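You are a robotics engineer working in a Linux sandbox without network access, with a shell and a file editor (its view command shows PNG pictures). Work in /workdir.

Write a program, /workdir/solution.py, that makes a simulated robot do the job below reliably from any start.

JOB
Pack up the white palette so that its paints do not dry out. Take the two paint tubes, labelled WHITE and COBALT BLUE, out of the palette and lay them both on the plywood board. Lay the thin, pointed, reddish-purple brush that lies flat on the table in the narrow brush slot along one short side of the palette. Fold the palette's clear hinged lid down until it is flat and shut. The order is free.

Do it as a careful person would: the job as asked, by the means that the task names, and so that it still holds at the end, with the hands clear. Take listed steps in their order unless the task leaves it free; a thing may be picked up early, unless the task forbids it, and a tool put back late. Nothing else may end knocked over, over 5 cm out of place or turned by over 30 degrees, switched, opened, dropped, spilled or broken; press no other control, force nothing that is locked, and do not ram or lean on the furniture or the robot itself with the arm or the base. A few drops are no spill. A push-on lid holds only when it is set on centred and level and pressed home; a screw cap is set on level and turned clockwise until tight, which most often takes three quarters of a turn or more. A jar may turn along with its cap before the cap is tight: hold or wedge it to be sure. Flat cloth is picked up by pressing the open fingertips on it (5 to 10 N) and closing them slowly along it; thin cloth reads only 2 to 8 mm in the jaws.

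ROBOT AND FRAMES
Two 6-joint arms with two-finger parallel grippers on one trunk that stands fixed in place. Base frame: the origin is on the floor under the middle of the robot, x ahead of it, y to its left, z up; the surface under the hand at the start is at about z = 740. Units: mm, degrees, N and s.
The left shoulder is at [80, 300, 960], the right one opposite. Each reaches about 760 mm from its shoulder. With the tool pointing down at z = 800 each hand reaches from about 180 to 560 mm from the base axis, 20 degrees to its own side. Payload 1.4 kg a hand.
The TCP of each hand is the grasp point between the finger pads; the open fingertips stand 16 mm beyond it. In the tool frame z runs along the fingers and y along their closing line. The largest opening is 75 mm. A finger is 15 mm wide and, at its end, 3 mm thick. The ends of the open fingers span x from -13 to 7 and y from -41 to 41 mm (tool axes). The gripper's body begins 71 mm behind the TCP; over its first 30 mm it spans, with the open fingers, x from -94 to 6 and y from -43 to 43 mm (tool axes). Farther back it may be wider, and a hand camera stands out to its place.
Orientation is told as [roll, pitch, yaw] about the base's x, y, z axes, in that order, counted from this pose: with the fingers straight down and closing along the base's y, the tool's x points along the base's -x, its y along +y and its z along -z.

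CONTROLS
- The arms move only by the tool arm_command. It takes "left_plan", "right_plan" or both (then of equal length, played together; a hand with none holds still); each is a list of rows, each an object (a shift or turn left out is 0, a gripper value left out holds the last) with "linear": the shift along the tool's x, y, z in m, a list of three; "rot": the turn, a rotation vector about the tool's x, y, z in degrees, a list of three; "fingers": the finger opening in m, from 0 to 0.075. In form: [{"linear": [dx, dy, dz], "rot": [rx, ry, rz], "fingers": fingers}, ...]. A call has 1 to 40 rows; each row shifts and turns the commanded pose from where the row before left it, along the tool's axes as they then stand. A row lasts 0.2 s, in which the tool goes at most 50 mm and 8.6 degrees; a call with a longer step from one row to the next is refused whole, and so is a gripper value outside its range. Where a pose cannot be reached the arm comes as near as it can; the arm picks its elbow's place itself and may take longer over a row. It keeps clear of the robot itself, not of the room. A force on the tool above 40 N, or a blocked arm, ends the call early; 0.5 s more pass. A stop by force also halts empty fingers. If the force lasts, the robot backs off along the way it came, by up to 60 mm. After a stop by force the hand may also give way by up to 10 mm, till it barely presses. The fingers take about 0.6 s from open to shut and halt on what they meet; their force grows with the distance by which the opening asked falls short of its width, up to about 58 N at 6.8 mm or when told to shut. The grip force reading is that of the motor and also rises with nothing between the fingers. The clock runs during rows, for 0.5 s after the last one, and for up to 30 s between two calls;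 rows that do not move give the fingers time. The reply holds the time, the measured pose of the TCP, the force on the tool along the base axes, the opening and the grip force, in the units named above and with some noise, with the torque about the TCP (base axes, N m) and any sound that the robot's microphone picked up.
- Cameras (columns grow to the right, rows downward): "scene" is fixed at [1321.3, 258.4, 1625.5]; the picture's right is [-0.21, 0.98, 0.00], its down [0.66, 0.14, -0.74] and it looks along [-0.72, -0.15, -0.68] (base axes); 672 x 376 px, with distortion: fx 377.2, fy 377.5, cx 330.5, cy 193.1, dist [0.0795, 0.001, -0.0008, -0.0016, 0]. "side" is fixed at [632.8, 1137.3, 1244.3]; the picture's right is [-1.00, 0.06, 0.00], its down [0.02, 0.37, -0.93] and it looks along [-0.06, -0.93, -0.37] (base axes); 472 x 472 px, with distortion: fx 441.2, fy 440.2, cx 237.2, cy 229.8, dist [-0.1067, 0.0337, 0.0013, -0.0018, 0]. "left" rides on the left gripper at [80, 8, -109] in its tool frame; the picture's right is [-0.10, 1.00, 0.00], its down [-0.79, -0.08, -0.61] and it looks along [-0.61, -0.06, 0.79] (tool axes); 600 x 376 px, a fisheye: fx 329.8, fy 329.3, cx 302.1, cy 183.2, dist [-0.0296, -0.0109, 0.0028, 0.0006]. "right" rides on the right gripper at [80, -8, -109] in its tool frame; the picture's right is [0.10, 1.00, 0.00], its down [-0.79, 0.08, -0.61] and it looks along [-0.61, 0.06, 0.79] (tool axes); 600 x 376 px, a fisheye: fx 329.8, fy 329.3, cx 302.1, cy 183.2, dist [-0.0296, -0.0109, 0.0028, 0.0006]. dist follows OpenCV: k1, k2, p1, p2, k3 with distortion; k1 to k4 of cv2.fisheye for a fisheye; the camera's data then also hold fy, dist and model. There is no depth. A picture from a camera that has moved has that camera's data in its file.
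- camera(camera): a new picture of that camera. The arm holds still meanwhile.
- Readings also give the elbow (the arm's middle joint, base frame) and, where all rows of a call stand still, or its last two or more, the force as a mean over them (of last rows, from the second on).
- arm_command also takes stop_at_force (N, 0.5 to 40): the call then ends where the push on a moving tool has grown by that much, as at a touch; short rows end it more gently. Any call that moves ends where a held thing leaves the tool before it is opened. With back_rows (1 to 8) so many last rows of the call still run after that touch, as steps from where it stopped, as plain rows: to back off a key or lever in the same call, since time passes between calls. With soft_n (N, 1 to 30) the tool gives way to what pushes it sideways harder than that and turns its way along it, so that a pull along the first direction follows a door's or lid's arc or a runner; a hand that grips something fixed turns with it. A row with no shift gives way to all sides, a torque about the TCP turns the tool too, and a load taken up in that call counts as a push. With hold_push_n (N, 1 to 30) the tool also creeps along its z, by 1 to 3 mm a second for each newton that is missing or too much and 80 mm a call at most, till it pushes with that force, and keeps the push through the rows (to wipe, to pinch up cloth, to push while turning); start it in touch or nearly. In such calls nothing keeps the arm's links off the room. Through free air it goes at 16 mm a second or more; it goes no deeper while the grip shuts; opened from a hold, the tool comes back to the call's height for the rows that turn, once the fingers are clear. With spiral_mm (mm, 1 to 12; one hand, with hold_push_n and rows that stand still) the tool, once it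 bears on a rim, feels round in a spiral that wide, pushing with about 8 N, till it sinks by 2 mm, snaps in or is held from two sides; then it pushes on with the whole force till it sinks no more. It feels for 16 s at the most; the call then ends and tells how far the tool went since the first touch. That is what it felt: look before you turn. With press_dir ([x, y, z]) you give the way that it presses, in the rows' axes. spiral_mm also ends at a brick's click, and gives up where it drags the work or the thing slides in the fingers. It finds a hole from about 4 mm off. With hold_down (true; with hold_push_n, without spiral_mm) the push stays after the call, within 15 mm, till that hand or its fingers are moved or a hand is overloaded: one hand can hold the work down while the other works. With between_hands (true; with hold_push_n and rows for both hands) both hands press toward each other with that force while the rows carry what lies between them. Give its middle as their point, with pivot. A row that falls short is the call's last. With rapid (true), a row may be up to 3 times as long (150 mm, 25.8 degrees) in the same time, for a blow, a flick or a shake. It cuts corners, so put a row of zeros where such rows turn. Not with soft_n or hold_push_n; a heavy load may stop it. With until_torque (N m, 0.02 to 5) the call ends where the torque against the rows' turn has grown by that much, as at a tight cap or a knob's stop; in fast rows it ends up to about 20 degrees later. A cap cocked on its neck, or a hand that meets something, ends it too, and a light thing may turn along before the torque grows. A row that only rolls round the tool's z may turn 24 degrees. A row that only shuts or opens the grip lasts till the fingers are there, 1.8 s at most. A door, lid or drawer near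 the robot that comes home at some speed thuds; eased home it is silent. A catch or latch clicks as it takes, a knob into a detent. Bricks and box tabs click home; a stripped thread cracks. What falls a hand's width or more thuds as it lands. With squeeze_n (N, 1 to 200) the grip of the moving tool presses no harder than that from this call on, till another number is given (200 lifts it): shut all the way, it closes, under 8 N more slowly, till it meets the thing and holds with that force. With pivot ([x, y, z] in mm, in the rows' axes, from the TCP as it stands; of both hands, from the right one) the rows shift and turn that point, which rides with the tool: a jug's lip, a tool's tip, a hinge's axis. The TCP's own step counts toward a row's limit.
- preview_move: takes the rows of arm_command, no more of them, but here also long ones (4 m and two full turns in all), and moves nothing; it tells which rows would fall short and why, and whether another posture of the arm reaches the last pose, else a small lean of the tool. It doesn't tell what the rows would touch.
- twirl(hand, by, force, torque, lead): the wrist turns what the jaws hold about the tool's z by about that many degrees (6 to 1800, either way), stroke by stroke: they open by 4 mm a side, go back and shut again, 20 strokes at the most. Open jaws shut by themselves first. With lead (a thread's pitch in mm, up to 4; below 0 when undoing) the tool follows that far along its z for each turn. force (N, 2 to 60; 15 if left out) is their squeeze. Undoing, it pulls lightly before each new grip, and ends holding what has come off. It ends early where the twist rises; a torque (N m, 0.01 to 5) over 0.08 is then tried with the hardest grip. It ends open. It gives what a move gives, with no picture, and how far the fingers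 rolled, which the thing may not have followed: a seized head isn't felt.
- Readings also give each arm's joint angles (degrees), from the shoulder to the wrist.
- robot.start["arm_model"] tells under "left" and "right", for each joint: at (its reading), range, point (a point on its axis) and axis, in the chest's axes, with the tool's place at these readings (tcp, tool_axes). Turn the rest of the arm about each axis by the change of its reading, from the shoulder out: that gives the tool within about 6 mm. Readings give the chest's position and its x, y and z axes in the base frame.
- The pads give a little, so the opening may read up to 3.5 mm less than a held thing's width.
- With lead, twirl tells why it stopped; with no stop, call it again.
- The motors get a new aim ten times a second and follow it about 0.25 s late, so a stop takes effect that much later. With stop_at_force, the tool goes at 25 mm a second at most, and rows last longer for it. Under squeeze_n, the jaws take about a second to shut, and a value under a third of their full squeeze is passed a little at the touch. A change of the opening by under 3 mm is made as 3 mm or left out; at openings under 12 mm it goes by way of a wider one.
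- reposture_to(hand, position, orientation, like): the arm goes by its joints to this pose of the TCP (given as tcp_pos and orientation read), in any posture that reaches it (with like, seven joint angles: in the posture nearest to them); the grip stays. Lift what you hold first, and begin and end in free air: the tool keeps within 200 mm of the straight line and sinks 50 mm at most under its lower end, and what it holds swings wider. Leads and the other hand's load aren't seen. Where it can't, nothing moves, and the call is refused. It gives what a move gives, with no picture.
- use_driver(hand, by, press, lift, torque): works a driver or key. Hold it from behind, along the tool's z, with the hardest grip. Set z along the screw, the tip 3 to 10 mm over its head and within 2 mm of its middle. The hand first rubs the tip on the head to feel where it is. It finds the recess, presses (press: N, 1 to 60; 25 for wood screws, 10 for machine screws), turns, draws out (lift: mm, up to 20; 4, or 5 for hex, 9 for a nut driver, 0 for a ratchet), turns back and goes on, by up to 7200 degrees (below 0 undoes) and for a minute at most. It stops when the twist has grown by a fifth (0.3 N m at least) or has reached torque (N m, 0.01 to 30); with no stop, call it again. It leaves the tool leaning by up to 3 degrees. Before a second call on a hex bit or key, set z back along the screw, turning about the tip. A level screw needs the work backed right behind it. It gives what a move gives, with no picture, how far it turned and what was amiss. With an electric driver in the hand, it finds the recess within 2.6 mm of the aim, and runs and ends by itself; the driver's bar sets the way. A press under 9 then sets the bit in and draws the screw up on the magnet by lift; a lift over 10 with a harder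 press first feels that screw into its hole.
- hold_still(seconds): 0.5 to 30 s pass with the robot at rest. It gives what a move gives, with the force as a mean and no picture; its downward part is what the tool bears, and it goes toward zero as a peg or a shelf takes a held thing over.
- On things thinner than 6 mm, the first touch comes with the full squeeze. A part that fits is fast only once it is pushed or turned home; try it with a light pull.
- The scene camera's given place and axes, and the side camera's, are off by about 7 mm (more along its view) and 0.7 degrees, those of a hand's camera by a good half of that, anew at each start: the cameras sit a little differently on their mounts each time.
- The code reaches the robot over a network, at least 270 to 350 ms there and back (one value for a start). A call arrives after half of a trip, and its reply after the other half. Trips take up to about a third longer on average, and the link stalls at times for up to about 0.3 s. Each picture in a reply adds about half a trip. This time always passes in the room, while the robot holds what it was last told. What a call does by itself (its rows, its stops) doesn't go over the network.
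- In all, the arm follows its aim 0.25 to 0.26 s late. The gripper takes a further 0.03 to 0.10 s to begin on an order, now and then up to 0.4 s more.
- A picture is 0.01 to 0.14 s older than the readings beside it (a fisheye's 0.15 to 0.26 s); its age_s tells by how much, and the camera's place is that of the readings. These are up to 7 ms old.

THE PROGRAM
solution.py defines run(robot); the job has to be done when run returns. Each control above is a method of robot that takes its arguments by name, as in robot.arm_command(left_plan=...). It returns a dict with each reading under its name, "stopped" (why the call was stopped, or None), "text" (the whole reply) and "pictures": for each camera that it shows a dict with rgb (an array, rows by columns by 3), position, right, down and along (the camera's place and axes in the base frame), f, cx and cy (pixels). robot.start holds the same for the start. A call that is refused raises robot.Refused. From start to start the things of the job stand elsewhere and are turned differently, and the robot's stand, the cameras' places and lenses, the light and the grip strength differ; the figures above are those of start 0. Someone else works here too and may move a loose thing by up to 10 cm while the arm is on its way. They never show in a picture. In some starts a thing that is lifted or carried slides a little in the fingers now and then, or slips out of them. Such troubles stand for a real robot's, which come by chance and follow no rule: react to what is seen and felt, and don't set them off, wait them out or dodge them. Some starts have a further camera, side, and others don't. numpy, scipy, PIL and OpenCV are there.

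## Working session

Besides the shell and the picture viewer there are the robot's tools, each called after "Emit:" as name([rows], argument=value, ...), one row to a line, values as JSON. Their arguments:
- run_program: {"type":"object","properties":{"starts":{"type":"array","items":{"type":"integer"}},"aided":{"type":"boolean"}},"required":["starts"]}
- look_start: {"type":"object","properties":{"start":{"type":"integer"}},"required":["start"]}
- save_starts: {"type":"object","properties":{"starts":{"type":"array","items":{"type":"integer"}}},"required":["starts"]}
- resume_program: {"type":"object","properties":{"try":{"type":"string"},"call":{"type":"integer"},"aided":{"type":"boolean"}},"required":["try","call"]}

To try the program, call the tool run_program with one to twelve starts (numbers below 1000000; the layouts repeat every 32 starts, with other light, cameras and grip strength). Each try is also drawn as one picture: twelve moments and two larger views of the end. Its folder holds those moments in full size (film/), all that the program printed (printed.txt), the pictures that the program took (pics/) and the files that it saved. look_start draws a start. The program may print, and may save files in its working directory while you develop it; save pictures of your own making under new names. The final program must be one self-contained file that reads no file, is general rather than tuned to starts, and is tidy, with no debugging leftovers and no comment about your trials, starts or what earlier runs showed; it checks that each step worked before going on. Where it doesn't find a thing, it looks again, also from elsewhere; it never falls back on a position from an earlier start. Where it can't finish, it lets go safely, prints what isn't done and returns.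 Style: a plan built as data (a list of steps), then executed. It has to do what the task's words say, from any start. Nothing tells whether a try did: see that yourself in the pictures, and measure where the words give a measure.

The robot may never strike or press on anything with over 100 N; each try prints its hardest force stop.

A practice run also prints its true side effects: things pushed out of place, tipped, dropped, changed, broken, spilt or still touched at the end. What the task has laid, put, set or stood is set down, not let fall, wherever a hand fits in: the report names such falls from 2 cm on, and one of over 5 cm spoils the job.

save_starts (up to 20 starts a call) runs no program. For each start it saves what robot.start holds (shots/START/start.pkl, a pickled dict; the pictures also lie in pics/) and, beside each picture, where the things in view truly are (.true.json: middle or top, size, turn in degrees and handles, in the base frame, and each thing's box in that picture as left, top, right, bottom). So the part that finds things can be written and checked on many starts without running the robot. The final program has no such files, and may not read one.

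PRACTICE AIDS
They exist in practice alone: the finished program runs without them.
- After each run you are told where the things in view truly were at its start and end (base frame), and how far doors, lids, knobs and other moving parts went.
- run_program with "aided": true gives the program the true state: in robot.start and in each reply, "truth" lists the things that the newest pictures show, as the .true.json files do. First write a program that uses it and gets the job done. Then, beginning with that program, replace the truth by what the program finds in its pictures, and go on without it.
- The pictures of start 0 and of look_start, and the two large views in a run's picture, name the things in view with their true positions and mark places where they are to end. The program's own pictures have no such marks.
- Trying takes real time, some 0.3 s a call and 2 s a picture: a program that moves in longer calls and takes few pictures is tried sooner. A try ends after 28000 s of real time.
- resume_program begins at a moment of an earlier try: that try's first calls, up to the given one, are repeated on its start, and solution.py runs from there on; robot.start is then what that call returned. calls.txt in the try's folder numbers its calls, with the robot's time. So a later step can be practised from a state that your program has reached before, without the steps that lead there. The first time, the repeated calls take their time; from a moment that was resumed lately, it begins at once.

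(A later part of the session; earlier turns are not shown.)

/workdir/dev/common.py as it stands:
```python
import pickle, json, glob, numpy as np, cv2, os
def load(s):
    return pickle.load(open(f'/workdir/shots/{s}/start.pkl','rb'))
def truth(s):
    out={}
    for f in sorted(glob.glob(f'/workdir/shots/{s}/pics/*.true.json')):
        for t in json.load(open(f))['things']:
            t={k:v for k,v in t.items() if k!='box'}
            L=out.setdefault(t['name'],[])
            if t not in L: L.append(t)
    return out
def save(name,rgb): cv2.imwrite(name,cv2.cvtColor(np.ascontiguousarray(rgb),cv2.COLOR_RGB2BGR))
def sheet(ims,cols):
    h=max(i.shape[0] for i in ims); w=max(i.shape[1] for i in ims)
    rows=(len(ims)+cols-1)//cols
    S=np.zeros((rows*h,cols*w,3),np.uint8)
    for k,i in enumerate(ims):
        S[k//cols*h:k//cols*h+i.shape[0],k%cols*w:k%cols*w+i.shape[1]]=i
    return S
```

View /workdir/dev/sc.png

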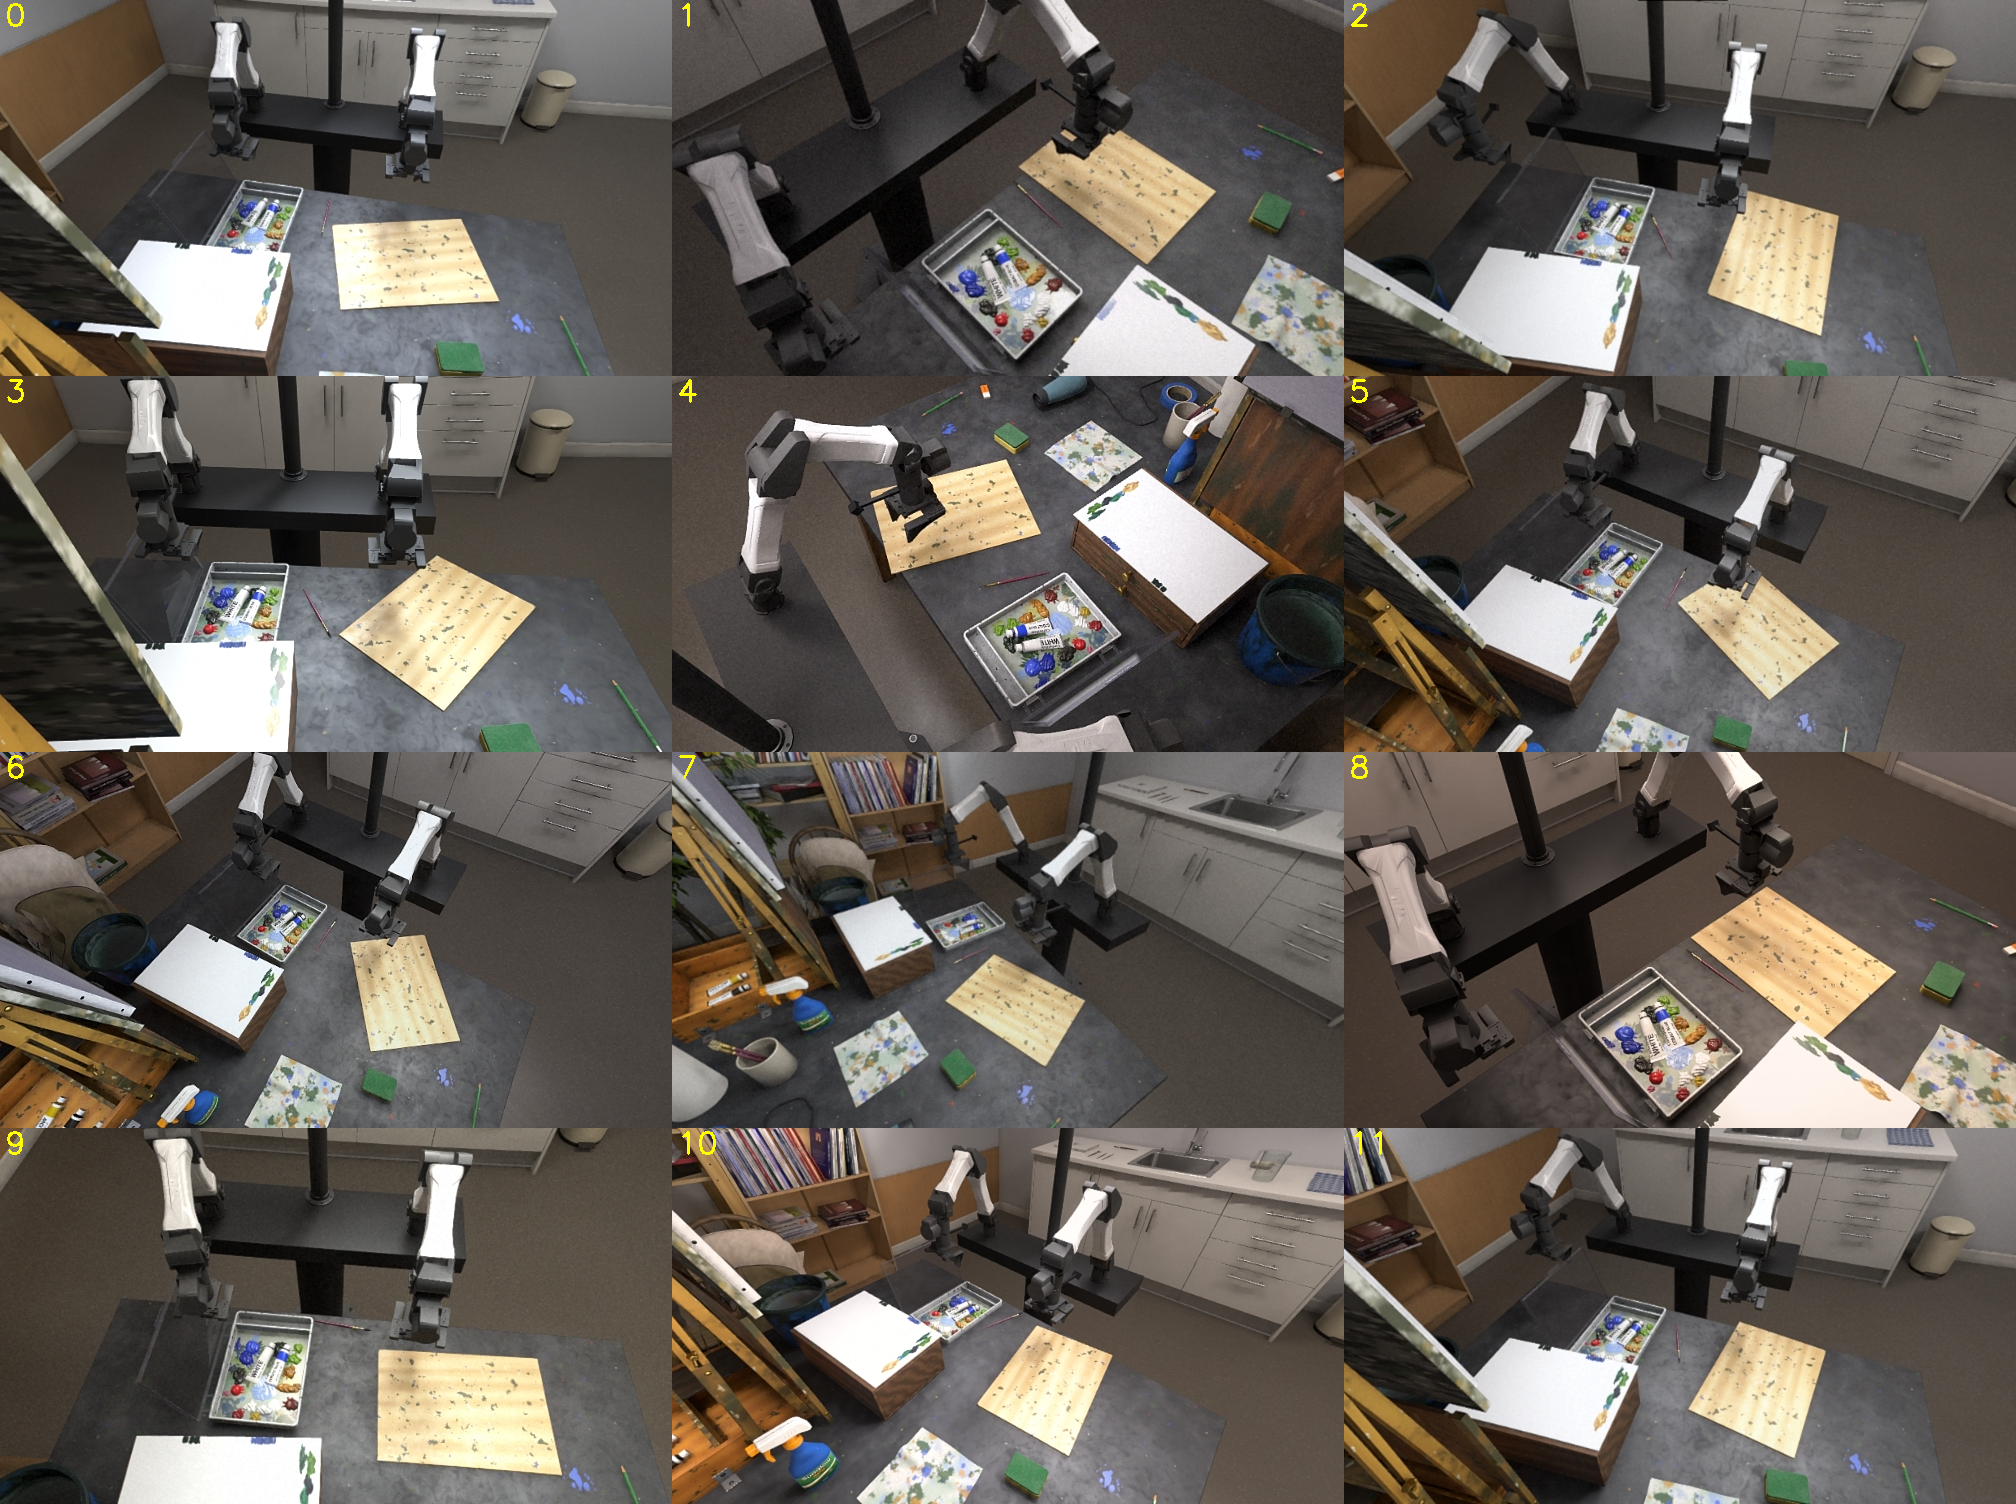

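```bash
cd /workdir/dev; python3 -c "
from common import *
ims=[]
for s in (0,1,3,5,9,29):
  for c in ('right','left','side'):
    im=load(s)['pictures'][c]['rgb'].copy()[:376]; cv2.putText(im,str(s),(5,25),0,1,(255,255,0),2); ims.append(im)
save('sc.png',sheet(ims[:9],3))
for s in range(0,40,3):
    P=load(s)['pictures']
    print(s,[(c,P[c]['rgb'].shape[:2],P[c]['f'],P[c].get('model')) for c in P])
"
```

```text
0 [('scene', (376, 672), 377.2, 'radial'), ('right', (376, 600), 329.8, 'fisheye'), ('left', (376, 600), 329.8, 'fisheye'), ('side', (472, 472), 441.2, 'radial')]
3 [('scene', (376, 672), 463.0, 'radial'), ('right', (376, 600), 329.8, 'fisheye'), ('left', (376, 600), 329.8, 'fisheye'), ('side', (472, 472), 436.1, 'radial')]
6 [('scene', (376, 672), 323.8, 'radial'), ('right', (376, 600), 329.8, 'fisheye'), ('left', (376, 600), 329.8, 'fisheye'), ('side', (472, 472), 381.9, 'radial')]
9 [('scene', (376, 672), 456.2, 'radial'), ('right', (376, 600), 329.8, 'fisheye'), ('left', (376, 600), 329.8, 'fisheye'), ('side', (472, 472), 410.5, 'radial')]
12 [('scene', (376, 672), 416.0, 'radial'), ('right', (376, 600), 329.8, 'fisheye'), ('left', (376, 600), 329.8, 'fisheye'), ('side', (472, 472), 384.0, 'radial')]
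15 [('scene', (376, 672), 283.4, 'radial'), ('right', (376, 600), 329.8, 'fisheye'), ('left', (376, 600), 329.8, 'fisheye'), ('side', (472, 472), 575.4, 'radial')]
18 [('scene', (376, 672), 339.2, 'radial'), ('right', (376, 600), 329.8, 'fisheye'), ('left', (376, 600), 329.8, 'fisheye'), ('side', (472, 472), 382.4, 'radial')]
21 [('scene', (376, 672), 504.6, 'radial'), ('right', (376, 600), 329.8, 'fisheye'), ('left', (376, 600), 329.8, 'fisheye'), ('side', (472, 472), 374.3, 'radial')]
24 [('scene', (376, 672), 386.5, 'radial'), ('right', (376, 600), 329.8, 'fisheye'), ('left', (376, 600), 329.8, 'fisheye'), ('side', (472, 472), 350.7, 'radial')]
27 [('scene', (376, 672), 377.1, 'radial'), ('right', (376, 600), 329.8, 'fisheye'), ('left', (376, 600), 329.8, 'fisheye'), ('side', (472, 472), 413.8, 'radial')]
30 [('scene', (376, 672), 416.0, 'radial'), ('right', (376, 600), 329.8, 'fisheye'), ('left', (376, 600), 329.8, 'fisheye'), ('side', (472, 472), 353.3, 'radial')]
33 [('scene', (376, 672), 504.6, 'radial'), ('right', (376, 600), 329.8, 'fisheye'), ('left', (376, 600), 329.8, 'fisheye'), ('side', (472, 472), 575.4, 'radial')]
36 [('scene', (376, 672), 285.5, 'radial'), ('right', (376, 600), 329.8, 'fisheye'), ('left', (376, 600), 329.8, 'fisheye'), ('side', (472, 472), 414.6, 'radial')]
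39 [('scene', (376, 672), 371.5, 'radial'), ('right', (376, 600), 329.8, 'fisheye'), ('left', (376, 600), 329.8, 'fisheye'), ('side', (472, 472), 378.5, 'radial')]
```

View /workdir/dev/sc.png

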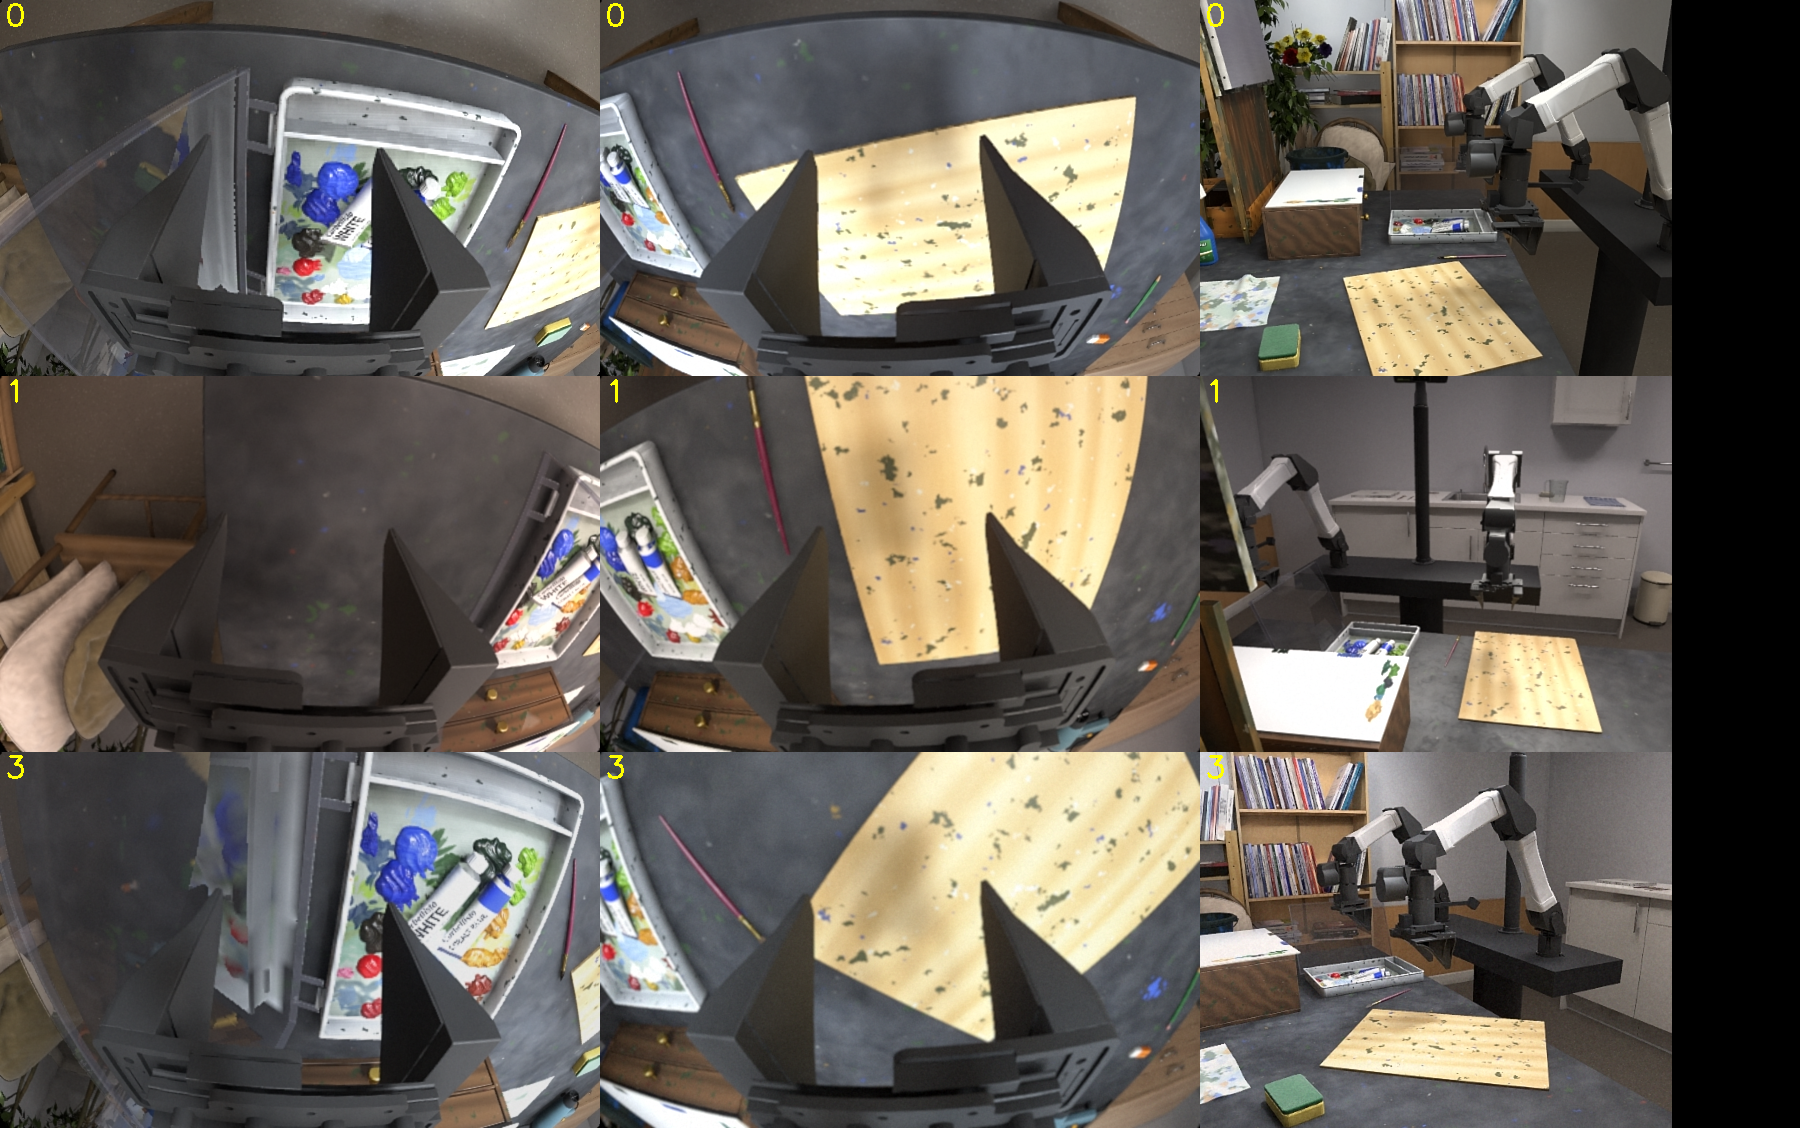

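```bash
cd /workdir/dev; cat > geo.py <<'E'
import numpy as np, cv2
from scipy.spatial.transform import Rotation as Rot
DOWN=np.diag([-1.,1.,-1.])
def rotv(v):
    return cv2.Rodrigues(np.asarray(v,float).reshape(3,1))[0]
def logr(R): return Rot.from_matrix(R).as_rotvec()
def rx(a): return rotv([np.radians(a),0,0])
def ry(a): return rotv([0,np.radians(a),0])
def rz(a): return rotv([0,0,np.radians(a)])
def pose(R,p):
    T=np.eye(4); T[:3,:3]=R; T[:3,3]=p; return T
def inv(T): return pose(T[:3,:3].T,-T[:3,:3].T@T[:3,3])
def apply(T,P): return np.asarray(P,float)@T[:3,:3].T+T[:3,3]
def from_rpy(o): return Rot.from_euler('xyz',o,degrees=True).as_matrix()@DOWN
def to_rpy(R): return Rot.from_matrix(R@DOWN).as_euler('xyz',degrees=True)
def tool(p,yaw=0,lean=0,roll=0): return pose(rz(yaw)@ry(-lean)@rx(roll)@DOWN,p)
def read_pose(r,h): return pose(from_rpy(r[h+'_orientation']),r[h+'_tcp_pos'])
class Kin:
    def __init__(s,start,h):
        m=start['arm_model'][h]; k=[0,1,3,4,5,6]; s.k=k
        C=pose(np.array(start['chest axes']).T,start['chest position'])
        s.at=np.array(m['at'])[k]; s.rng=np.array(m['range'])[k]
        s.pt=apply(C,np.array(m['point'])[k]); s.ax=np.array(m['axis'])[k]@C[:3,:3].T
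        s.ax/=np.linalg.norm(s.ax,axis=1)[:,None]
        s.T0=C@pose(Rot.from_matrix(np.array(m['tool_axes']).T).as_matrix(),m['tcp'])
    def fk(s,q,full=False):
        T=np.eye(4); P=[];A=[]
        for i in range(6):
            P.append(apply(T,s.pt[i])); A.append(T[:3,:3]@s.ax[i])
            R=rotv(s.ax[i]*np.radians(q[i]-s.at[i])); T=T@pose(R,s.pt[i]-R@s.pt[i])
        T=T@s.T0
        return (T,np.array(P),np.array(A)) if full else T
    def ik(s,G,q=None,n=60):
        q=np.array(s.at if q is None else q,float)
        for _ in range(n):
            T,P,A=s.fk(q,True)
            e=np.r_[G[:3,3]-T[:3,3],200*logr(G[:3,:3]@T[:3,:3].T)]
            if np.linalg.norm(e)<.05: break
            J=np.r_[np.cross(A,T[:3,3]-P).T,200*A.T]
            d=np.degrees(np.linalg.solve(J.T@J+25*np.eye(6),J.T@e))
            q=np.clip(q+d*min(1,20/np.abs(d).max()),s.rng[:,0],s.rng[:,1])
        return q,np.linalg.norm(e)
def cam_pose(p):
    R=np.array([p['right'],p['down'],p['along']],float).T
    return pose(Rot.from_matrix(R).as_matrix(),p['position'])
def project(p,P,T=None):
    T=cam_pose(p) if T is None else T
    Q=(np.asarray(P,float)-T[:3,3])@T[:3,:3]; d=np.array(p.get('dist',[0]*5))
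    x,y,z=Q[...,0],Q[...,1],Q[...,2]
    if p.get('model')=='fisheye':
        r=np.hypot(x,y)+1e-9; t=np.arctan2(r,z); t2=t*t
        k=t*(1+t2*(d[0]+t2*(d[1]+t2*(d[2]+t2*d[3]))))/r; u,v=x*k,y*k
    else:
        x=x/z;y=y/z;r2=x*x+y*y;k=1+r2*(d[0]+r2*(d[1]+r2*d[4]))
        u=x*k+2*d[2]*x*y+d[3]*(r2+2*x*x); v=y*k+d[2]*(r2+2*y*y)+2*d[3]*x*y
    return np.stack([p['f']*u+p['cx'],p.get('fy',p['f'])*v+p['cy']],-1)
def rays(p,uv):
    K=np.array([[p['f'],0,p['cx']],[0,p.get('fy',p['f']),p['cy']],[0,0,1.]]); uv=np.asarray(uv,float).reshape(-1,1,2)
    n=(cv2.fisheye.undistortPoints if p.get('model')=='fisheye' else cv2.undistortPoints)(uv,K,np.array(p['dist'],float)).reshape(-1,2)
    n=np.c_[n,np.ones(len(n))]; return n/np.linalg.norm(n,axis=1)[:,None]
def on_plane(p,uv,z,T=None):
    T=cam_pose(p) if T is None else T
    d=rays(p,uv)@T[:3,:3].T; return T[:3,3]+d*((z-T[2,3])/d[:,2])[:,None]
E
python3 -c "
from common import *; from geo import *
np.set_printoptions(precision=1,suppress=True,linewidth=150)
st=load(0); L=Kin(st,'left'); R=Kin(st,'right')
s1=load(1)
for h,K in (('left',L),('right',R)):
  print(K.fk(np.array(s1[h+'_joint angles'])[K.k])[:3,3],s1[h+'_tcp_pos'],to_rpy(K.fk(np.array(s1[h+'_joint angles'])[K.k])[:3,:3]),s1[h+'_orientation'])
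for h,K in (('left',L),('right',R)):
 for p in ([508,-147],[524,-89],[527,-44],[474,-139],[527,5],[427,5],[424,-139]):
  for roll in (0,-10 if h=='left' else 10):
   for lean in range(0,60,2):
    q,e=K.ik(tool(p+[758],-19,lean,roll))
    if e<.5 and q[2]<160: print(h,p,'roll',roll,'lean',lean,q); break
print('slot')
for h,K in (('left',L),('right',R)):
 for p in ([413,-131],[413,-31],[313,-131],[313,-31]):
  for yaw in (-90,90):
   for lean in range(0,60,2):
    q,e=K.ik(tool(p+[765],yaw,lean))
    if e<.5 and q[2]<160: print(h,p,'yaw',yaw,'lean',lean,q); break
"
```

```text
[394.3 302.5 887.4] [394.7, 302.8, 887.4] [ 0.4  0.6 -0. ] [0.4, 0.5, 0.0]
[ 378.9 -407.6  885. ] [379.1, -407.9, 885.0] [ 0.2 -0.3  0.5] [0.2, -0.3, 0.5]
left [508, -147] roll 0 lean 38 [ 47.9  80.3  29.6  35.7 107.3  23.5]
left [508, -147] roll -10 lean 32 [44.5 85.1 18.8 43.  93.9 21.5]
left [524, -89] roll 0 lean 30 [ 41.6  77.8  32.   42.2 101.1  19.8]
left [524, -89] roll -10 lean 26 [38.4 79.2 28.9 44.2 88.8 17.4]
left [527, -44] roll 0 lean 22 [37.  81.  23.5 54.4 96.7 16.8]
left [527, -44] roll -10 lean 20 [34.  78.5 29.  50.6 85.4 14.1]
left [474, -139] roll 0 lean 30 [ 48.8  79.2  29.   45.2 104.4  26.4]
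left [474, -139] roll -10 lean 24 [45.3 83.4 19.9 50.8 91.3 23.9]
left [527, 5] roll 0 lean 16 [32.4 77.1 30.6 56.7 93.7 12.9]
left [527, 5] roll -10 lean 14 [29.3 77.8 29.9 56.8 82.6 10.1]
left [427, 5] roll 0 lean 0 [37.1 69.  47.6 63.4 90.  18.1]
left [427, 5] roll -10 lean 0 [34.  65.3 55.6 56.5 80.3 15.2]
left [424, -139] roll 0 lean 20 [ 51.2  85.6  13.8  63.5 100.5  30.6]
left [424, -139] roll -10 lean 16 [47.9 77.7 30.3 53.2 88.8 27.7]
right [508, -147] roll 0 lean 0 [15.8 67.7 50.2 62.  90.  34.8]
right [508, -147] roll 10 lean 0 [13.  61.1 64.  49.5 81.5 32.4]
right [524, -89] roll 0 lean 4 [22.1 77.7 29.5 69.7 92.6 41. ]
right [524, -89] roll 10 lean 0 [18.8 70.9 44.6 58.3 82.1 38.3]
right [527, -44] roll 0 lean 10 [27.6 81.8 20.9 70.5 97.2 46.2]
right [527, -44] roll 10 lean 0 [23.2 83.7 18.6 70.9 82.6 42.7]
right [474, -139] roll 0 lean 0 [17.8 59.  67.7 53.4 90.  36.8]
right [474, -139] roll 10 lean 0 [15.  53.8 78.5 42.1 81.7 34.4]
right [527, 5] roll 0 lean 20 [ 34.4  80.6  23.5  63.7 105.9  51.7]
right [527, 5] roll 10 lean 8 [29.6 80.4 24.7 62.2 89.3 48. ]
right [427, 5] roll 0 lean 0 [35.4 65.3 55.1 59.6 90.  54.4]
right [427, 5] roll 10 lean 0 [33.4 56.8 72.8 42.5 83.9 52.8]
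right [424, -139] roll 0 lean 0 [19.9 48.8 87.5 43.7 90.  38.9]
right [424, -139] roll 10 lean 0 [16.8 44.6 96.4 33.1 81.9 36.2]
slot
left [413, -131] yaw -90 lean 18 [ 50.1  79.5  24.2  62.4  78.6 -38.5]
left [413, -31] yaw -90 lean 0 [ 46.7  69.5  45.1  65.4  90.  -43.3]
left [313, -131] yaw -90 lean 2 [ 61.7  78.3  26.9  73.   89.1 -28.3]
left [313, -31] yaw -90 lean 0 [ 56.   52.2  79.1  48.7  90.  -34. ]
right [413, -131] yaw -90 lean 0 [ 19.5  37.9 106.2  35.9  90.  109.5]
right [413, -131] yaw 90 lean 0 [ 31.1  44.4  94.   41.6  90.  -58.9]
right [413, -31] yaw 90 lean 0 [ 41.6  56.6  70.6  52.8  90.  -48.4]
right [313, -131] yaw -90 lean 0 [ 26.3  23.4 131.8  24.9  90.  116.3]
right [313, -131] yaw 90 lean 0 [ 40.1  30.9 118.9  30.3  90.  -49.9]
right [313, -31] yaw 90 lean 0 [ 51.   42.6  97.3  40.1  90.  -39. ]
```

```bash
cd /workdir/dev; cat > rec.py <<'E'
import pickle
class Rec:
    """records every call for offline study"""
    def __init__(s,robot):
        s.r=robot; s.start=robot.start; s.Refused=robot.Refused; s.f=open('log.pkl','wb'); pickle.dump(('start',{},robot.start),s.f); s.n=0
    def __getattr__(s,name):
        fn=getattr(s.r,name)
        def call(**k):
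            out=fn(**k); s.n+=1; pickle.dump((name,k,out),s.f); s.f.flush(); return out
        return call
E
cat >> common.py <<'E'
def readlog(d):
    L=[]
    with open(d+'/log.pkl','rb') as f:
        while True:
            try: L.append(pickle.load(f))
            except EOFError: break
    return L
E
cat > mv0.py <<'E'
class Arm0:
    def __init__(s,robot,h):
        s.r=robot;s.h=h;s.cmd=read_pose(robot.start,h);s.last=robot.start
    def go(s,goals,step=25,turn=6,fingers=None,wait=0,**k):
        rows=[];T=s.cmd
        for G in goals if isinstance(goals,list) else [goals]:
            w=logr(T[:3,:3].T@G[:3,:3]); d=G[:3,3]-T[:3,3]
            n=max(1,int(np.ceil(max(np.linalg.norm(d)/step,np.degrees(np.linalg.norm(w))/turn))))
            for i in range(n):
                R=T[:3,:3]@rotv(w*i/n)
                rows.append({'linear':(R.T@d/n/1000).tolist(),'rot':np.degrees(w/n).tolist()})
            T=G
        rows+=[{'linear':[0,0,0]} for _ in range(wait)]
        if fingers is not None: rows[0]['fingers']=fingers/1000
        for i in range(0,len(rows),40):
            s.last=s.r.arm_command(**{s.h+'_plan':rows[i:i+40]},**k)
        s.cmd=T; M=read_pose(s.last,s.h)
        print(s.h,'t',s.last['time'],'goal',T[:3,3].round(1),'err',(M[:3,3]-T[:3,3]).round(1),np.degrees(logr(M[:3,:3]@T[:3,:3].T)).round(1),'F',s.last[s.h+'_force'],s.last[s.h+'_finger_gap'],s.last['stopped'],list(s.last['pictures']))
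        return s.last
E
cat > e1.py <<'E'
def run(robot):
    robot=Rec(robot)
    L=Arm0(robot,'left');R=Arm0(robot,'right')
    r=R.go(tool([300,-400,1000]))
    print(r['text'])
    R.go(R.cmd,wait=2)
    R.go(R.cmd,wait=2)
    for G in [tool([420,100,960],-10,0),tool([440,0,950],-20,0),tool([450,-40,900],-20,10),tool([460,-50,850],-20,20),tool([485,-70,810],-20,28),tool([400,-60,900],-60,10),tool([400,-70,850],-90,10),tool([400,100,850],0,0),tool([400,100,850],60,0),tool([400,100,850],-60,0),tool([400,0,950],0,0)]:
        L.go(G,wait=2); robot.camera(camera='left')
    R.go(tool([370,-200,1050],90,50),wait=2); robot.camera(camera='right')
    L.go(tool([400,0,950],-90,0),fingers=20,wait=2); robot.camera(camera='right');r=robot.camera(camera='left')
    print(r['text'])
    L.go(L.cmd,fingers=0,wait=2); robot.camera(camera='right');robot.camera(camera='left')
    print(robot.preview_move(left_plan=[{'linear':[-.3,0,0]}])['text'])
E
cat geo.py rec.py mv0.py e1.py > ../solution.py
```

```text
(no output)
```

Emit:
run_program(starts=[4], aided=true)

```text
start 4: the program ran to its end; ended at 59 s after 34 calls; force stops 0; side effects: none; picture: runs/003_start4/film.png
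truly, at the start (base frame, mm): round brush middle [594.0, 93.0, 744.0], turned 161.0 degrees; palette brush slot top [413.0, -81.0, 745.0], turned 90.0 degrees; paint tube middle [538.0, -94.0, 753.0], turned -110.0 degrees; plywood drawing board middle [579.0, 376.0, 743.0], turned 74.0 degrees; paint tube middle [541.0, -49.0, 754.0], turned -107.0 degrees; palette lid middle [549.0, -262.0, 853.0], turned to 109.0 degrees (shut 0.0, open 109.0); tube cap middle [486.0, -75.0, 761.0], turned -110.0 degrees; tube cap middle [488.0, -33.0, 762.0], turned -107.0 degrees; palette middle [549.0, -81.0, 756.0], turned 90.0 degrees
truly, at the end (base frame, mm): round brush middle [594.0, 93.0, 744.0], turned 161.0 degrees; palette brush slot top [413.0, -81.0, 745.0], turned 90.0 degrees; paint tube middle [538.0, -94.0, 753.0], turned -110.0 degrees; plywood drawing board middle [579.0, 376.0, 743.0], turned 74.0 degrees; paint tube middle [541.0, -49.0, 754.0], turned -107.0 degrees; palette lid middle [549.0, -262.0, 853.0], turned to 109.0 degrees (shut 0.0, open 109.0); tube cap middle [488.0, -33.0, 762.0], turned -107.0 degrees; tube cap middle [486.0, -75.0, 761.0], turned -110.0 degrees; palette middle [549.0, -81.0, 756.0], turned 90.0 degrees
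truly, parts that move: palette lid turns from 0 (shut) to 109 (open) degrees: 109 at the start, 109 to 109 on the way, 109 at the end; upper paint drawer slides from 0 (shut) to 155 (open) mm: 0 at the start, 0 to 0 on the way, 0 at the end; lower paint drawer slides from 0 (shut) to 155 (open) mm: 0 at the start, 0 to 0 on the way, 0 at the end
t_torque: [-0.02, 0.04, 0.03]
left_finger_gap: 75.0
left_grasp_force: 0.1
left_joint angles: [-0.2, 26.7, 0.0, 93.2, 59.8, 89.7, -0.2]
left_elbow: [199.1, 300.9, 1195.9]
right_tcp_pos: [300.1, -399.4, 996.1]
right_orientation: [0.1, 0.9, 0.0]
right_force: [0.1, 1.4, -4.5]
right_wrist_torque: [-0.1, -0.11, -0.08]
right_finger_gap: 75.0
right_grasp_force: 0.0
right_joint angles: [-19.2, 7.1, 0.0, 93.6, 80.2, 90.1, -19.2]
right_elbow: [110.0, -317.1, 1222.2]
right joints allow a turn about the tool's z of: [140.0, -100.0]
chest position: [-0.0, 0.0, 959.9]
chest axes: [[1.0, 0.0, 0.0], [0.0, 1.0, 0.0], [0.0, 0.0, 1.0]]
right t 3.4 goal [ 300. -400. 1000.] err [ 0.2  0.6 -4. ] [ 0.1  0.9 -0. ] F [-0.1, 0.4, -3.1] 75.0 None []
right t 5.0 goal [ 300. -400. 1000.] err [ 0.2  0.6 -3.9] [ 0.1  0.8 -0. ] F [0.1, 2.0, -2.2] 75.0 None []
left t 8.1 goal [420. 100. 960.] err [-2.  -0.8  1.4] [-0.4 -0.5 -0.2] F [-7.2, 3.5, -1.8] 75.0 None []
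left t 9.8 goal [440.   0. 950.] err [-21.4  97.7   9.8] [-0.4 -0.4  9.8] F [-5.5, 3.8, -3.4] 75.0 None []
left t 12.4 goal [450. -40. 900.] err [-15.2  98.6   4.3] [0.2 0.8 9.5] F [1.3, -0.8, -1.1] 75.0 None []
left t 15.1 goal [460. -50. 850.] err [-13.4 101.9   4.5] [0.2 0.6 9.7] F [4.0, -3.3, 0.2] 75.0 None []
left t 17.6 goal [485. -70. 810.] err [ -7.9 104.9  16.3] [-0.6 -0.2  9.9] F [-1.2, 1.9, 1.4] 75.0 None []
left t 21.1 goal [400. -60. 900.] err [-9.8 93.   0.8] [ 0.8  0.3 10. ] F [1.0, 0.2, -2.8] 75.0 None []
left t 24.3 goal [400. -70. 850.] err [-5.5 91.6 15.8] [-0.2 -0.8 10.1] F [-0.7, 1.2, 0.3] 75.0 None []
left t 29.4 goal [400. 100. 850.] err [-35.8  88.2   5.3] [-0.1  0.1  9.3] F [3.1, -1.8, -0.5] 75.0 None []
left t 33.5 goal [400. 100. 850.] err [-36.9  88.8   5.9] [0.  0.3 9.2] F [2.6, -1.4, -1.2] 75.0 None []
left t 39.5 goal [400. 100. 850.] err [-36.4  89.2   7.3] [-0.1  0.1 10.1] F [0.9, 0.8, -0.1] 75.0 None []
left t 43.8 goal [400.   0. 950.] err [-20.6  91.8  10.7] [-0.5 -0.3  9.4] F [-4.9, 3.4, -1.6] 75.0 None []
right t 49.1 goal [ 370. -200. 1050.] err [ 0.1 -2.3 -0.5] [-0.1 -0.1 -0.4] F [-1.9, 0.7, -1.7] 75.0 None []
left t 54.1 goal [400.   0. 950.] err [-20.2  90.8   5.2] [ 0.5  0.5 10.3] F [4.6, -2.6, 1.0] 20.1 None []
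taken
left t 57.0 goal [400.   0. 950.] err [-20.3  91.1   5.4] [ 0.3  0.3 10. ] F [3.1, -1.7, 0.2] 0.0 None []
left hand would fall short: row 1 (row 1: joint 4 at its end (1 is at the shoulder); short by 241.0 mm and 0.0 degrees; no clear posture reaches the last pose from here)
```

```bash
cd /workdir/dev; ls ../runs/003_start4 ../runs/003_start4/film; head -12 ../runs/003_start4/calls.txt; python3 -c "
from common import *
L=readlog('../runs/003_start4')
for i in (5,6): print(L[i][0],L[i][1],[l for l in L[i][2]['text'].split('\n') if not l.startswith('right')],list(L[i][2]))
ims=[list(o['pictures'].values())[0]['rgb'] for n,k,o in L if n=='camera']
save('sc.png',sheet(ims,3))
"
```

```text
../runs/003_start4:
calls.txt
film
film.png
log.pkl
pics
printed.txt
solution.py

../runs/003_start4/film:
00_0s.png
01_8s.png
02_8s.png
03_15s.png
04_21s.png
05_29s.png
06_29s.png
07_40s.png
08_49s.png
09_54s.png
10_54s.png
11_59s.png
1 1.9 s arm_command
2 3.4 s arm_command
3 5.0 s arm_command
4 8.1 s arm_command
5 8.5 s camera
6 9.8 s arm_command
7 10.3 s camera
8 12.4 s arm_command
9 12.9 s camera
10 15.1 s arm_command
11 15.5 s camera
12 17.6 s arm_command
camera {'camera': 'left'} ['taken'] ['stopped', 'text', 'taken', 'truth', 'pictures']
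arm_command {'left_plan': [{'linear': [-0.0074121945653874395, -0.01900156234957644, 0.002], 'rot': [0.0, 0.0, 1.9999999999999996]}, {'linear': [-0.008070824219290408, -0.018731305251405074, 0.002], 'rot': [0.0, 0.0, 1.9999999999999996]}, {'linear': [-0.008719620817097339, -0.018438226943121257, 0.002], 'rot': [0.0, 0.0, 1.9999999999999996]}, {'linear': [-0.009357793900093258, -0.01812268449549838, 0.002], 'rot': [0.0, 0.0, 1.9999999999999996]}, {'linear': [-0.00998456595267956, -0.017785062348403283, 0.002], 'rot': [0.0, 0.0, 1.9999999999999996]}, {'linear': [0, 0, 0]}, {'linear': [0, 0, 0]}]} ['time: 9.8', 'left_tcp_pos: [418.6, 97.7, 959.8]', 'left_orientation: [-0.3, -0.5, -10.2]', 'left_force: [-5.5, 3.8, -3.4]', 'left_wrist_torque: [-0.05, -0.02, -0.03]', 'left_finger_gap: 75.0', 'left_grasp_force: 0.0', 'left_joint angles: [27.6, 44.2, 0.0, 47.8, 87.4, 89.9, 17.4]', 'left_elbow: [241.1, 206.1, 1149.0]', 'left hand out of reach, approached as far as the arm can: row 1 (row 1: joint 4 at its end (1 is at the shoulder); short by 17.0 mm and 2.0 degrees)', "left joints allow a turn about the tool's z of: [140.0, -100.0]", 'chest position: [-0.0, 0.0, 959.9]', 'chest axes: [[1.0, 0.0, 0.0], [0.0, 1.0, 0.0], [0.0, 0.0, 1.0]]'] ['stopped', 'text', 'time', 'left_tcp_pos', 'left_orientation', 'left_force', 'left_wrist_torque', 'left_finger_gap', 'left_grasp_force', 'left_joint angles', 'left_elbow', 'left hand out of reach, approached as far as the arm can', 'right_tcp_pos', 'right_orientation', 'right_force', 'right_wrist_torque', 'right_finger_gap', 'right_grasp_force', 'right_joint angles', 'right_elbow', "left joints allow a turn about the tool's z of", 'chest position', 'chest axes', 'truth', 'pictures']
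```

View /workdir/dev/sc.png

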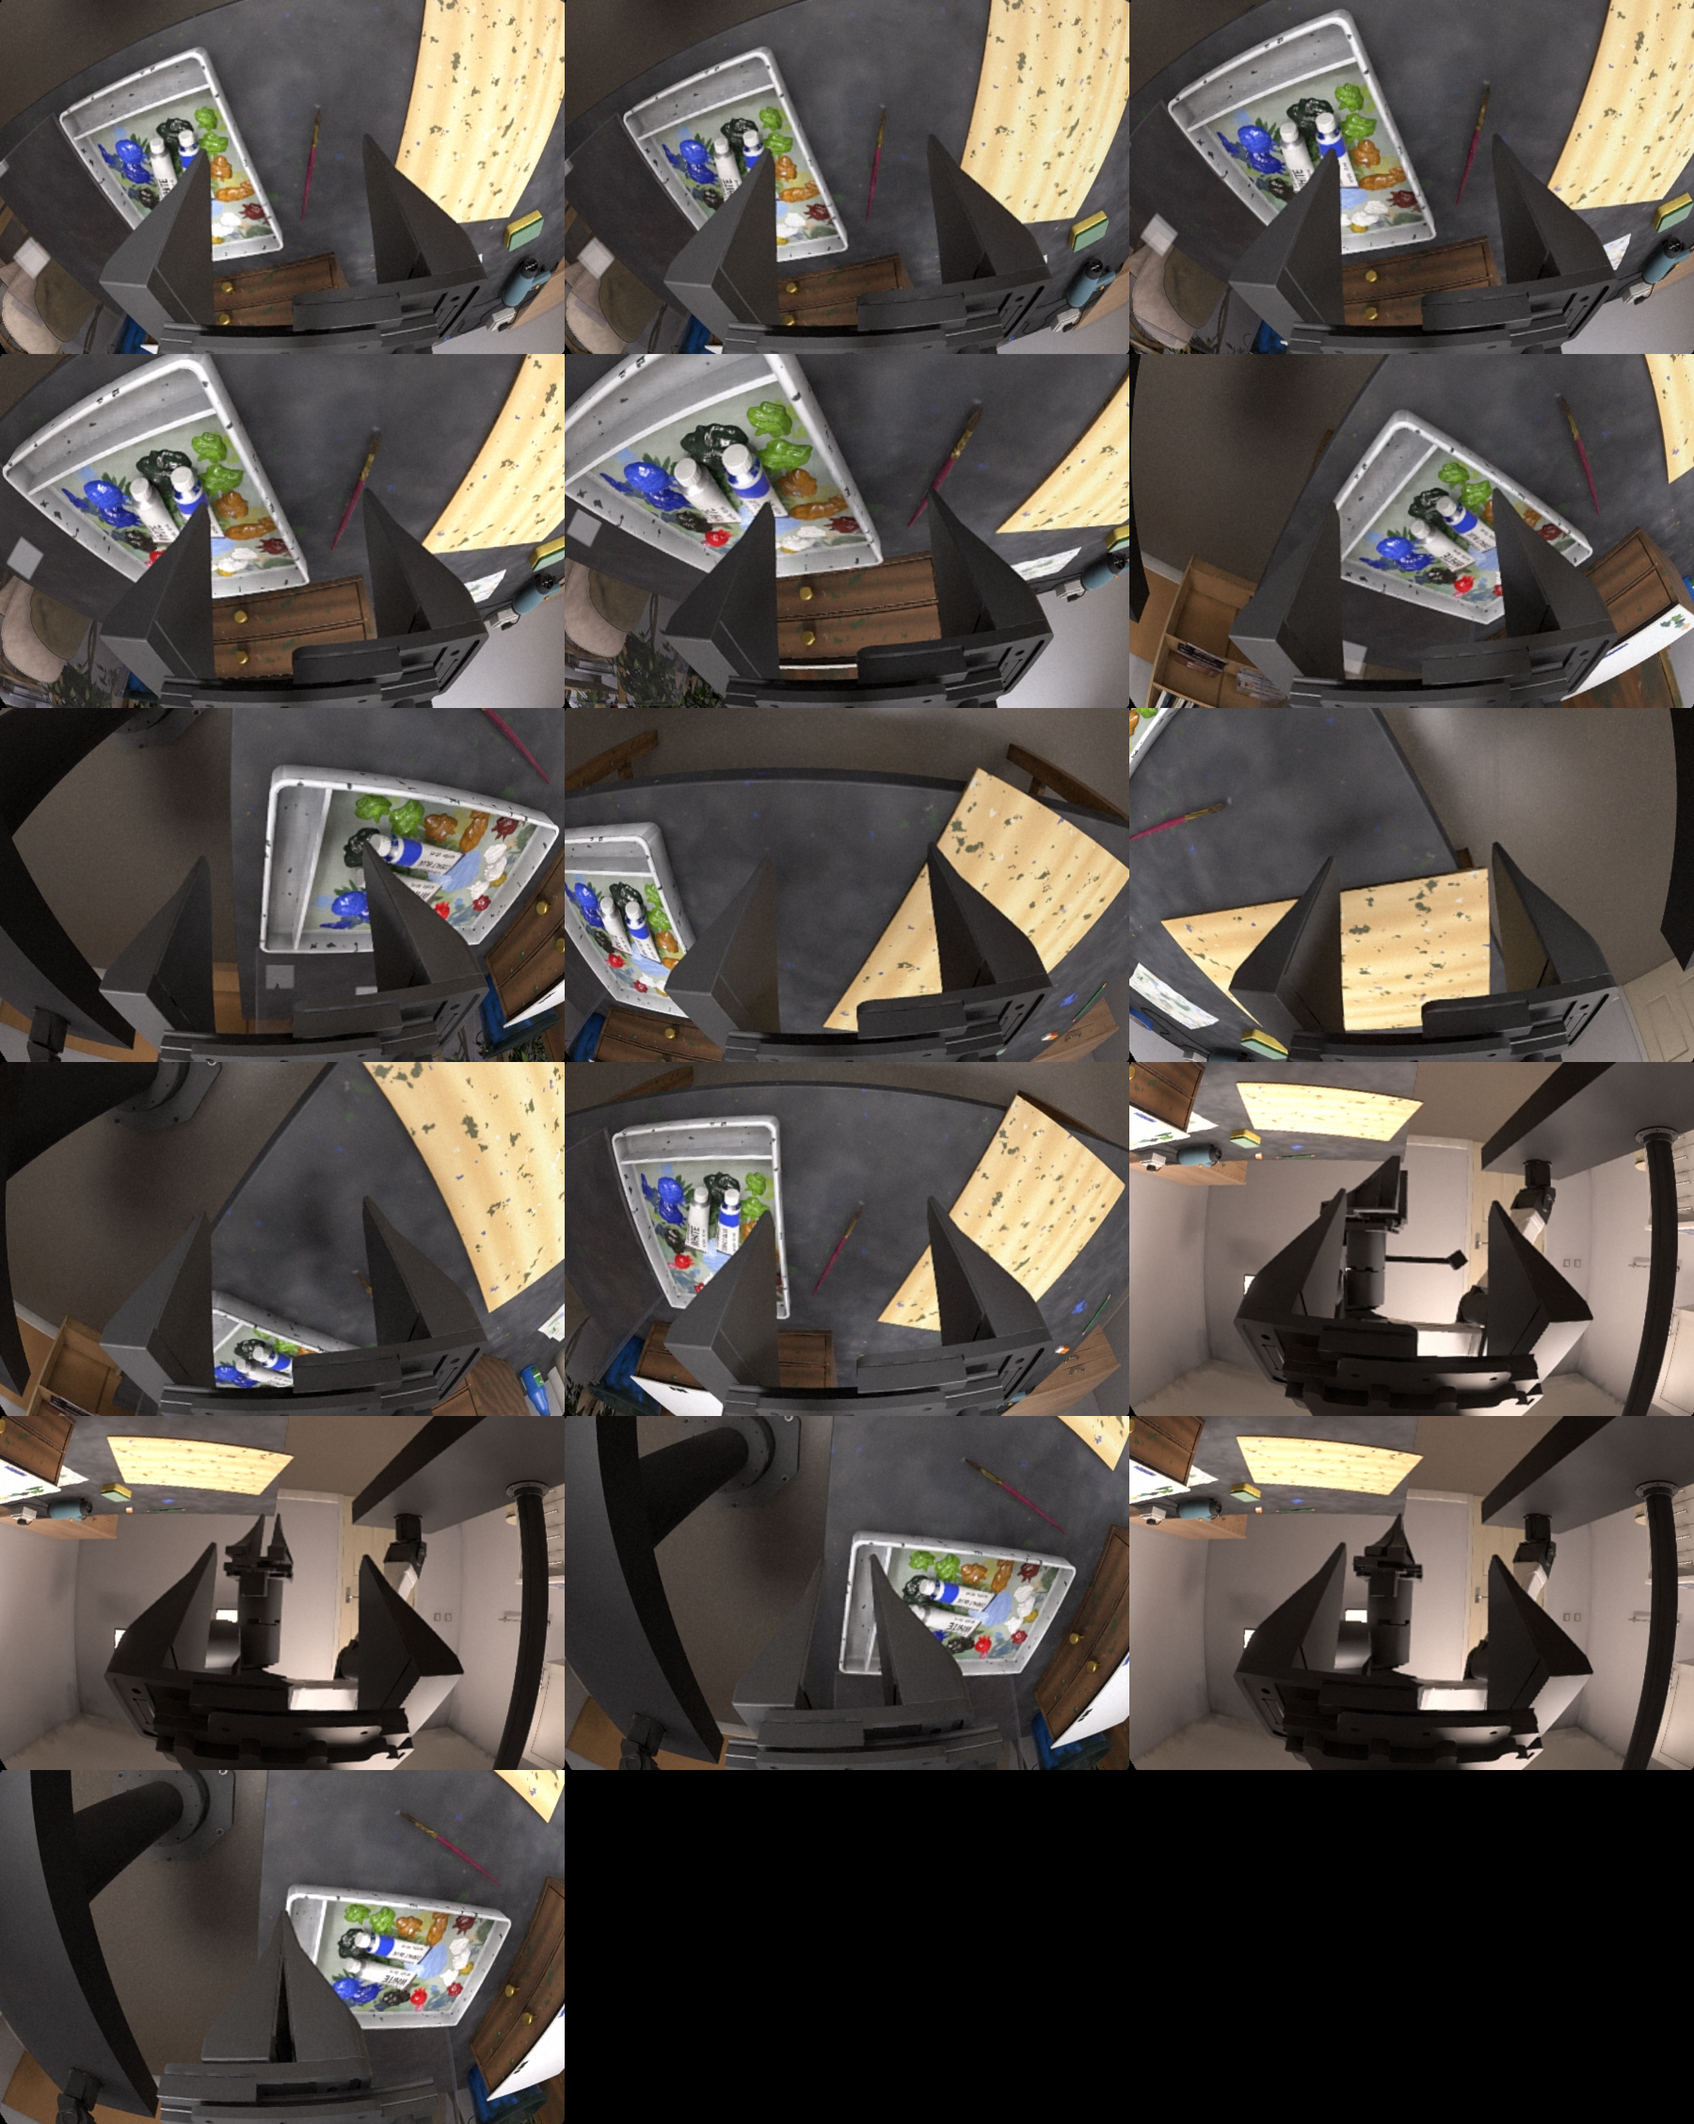

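```bash
cd /workdir/dev; cat > ov.py <<'E'
from common import *; from geo import *
def rect(c,yaw,a,b,z,n=30):
    C=np.array([[-a,-b],[a,-b],[a,b],[-a,b],[-a,-b]])/2
    P=np.concatenate([np.linspace(C[i],C[i+1],n) for i in range(4)])
    return np.c_[P,np.zeros(len(P))]@rz(yaw).T+[c[0],c[1],z]
def line(im,uv,col,k=1):
    cv2.polylines(im,[np.clip(((uv+.5)*k-.5)*16,-1e6,1e6).astype(np.int32)],False,col,1,cv2.LINE_AA,4)
def big(im,k): return cv2.resize(im,None,fx=k,fy=k,interpolation=cv2.INTER_CUBIC)
E
python3 -c "
from ov import *
L=readlog('../runs/003_start4')
P=[list(o['pictures'].values())[0] for n,k,o in L if n=='camera']
ims=[]
for i in (3,6,10,13):
    p=P[i]; im=big(p['rgb'],1.6)
    line(im,project(p,rect([549,-81],0,312,214,773)),(255,0,0),1.6)
    line(im,project(p,rect([579,376],74,300,420,746)),(255,0,0),1.6)
    ims.append(im)
save('sc.png',sheet(ims,2))
"
```

```text
(no output)
```

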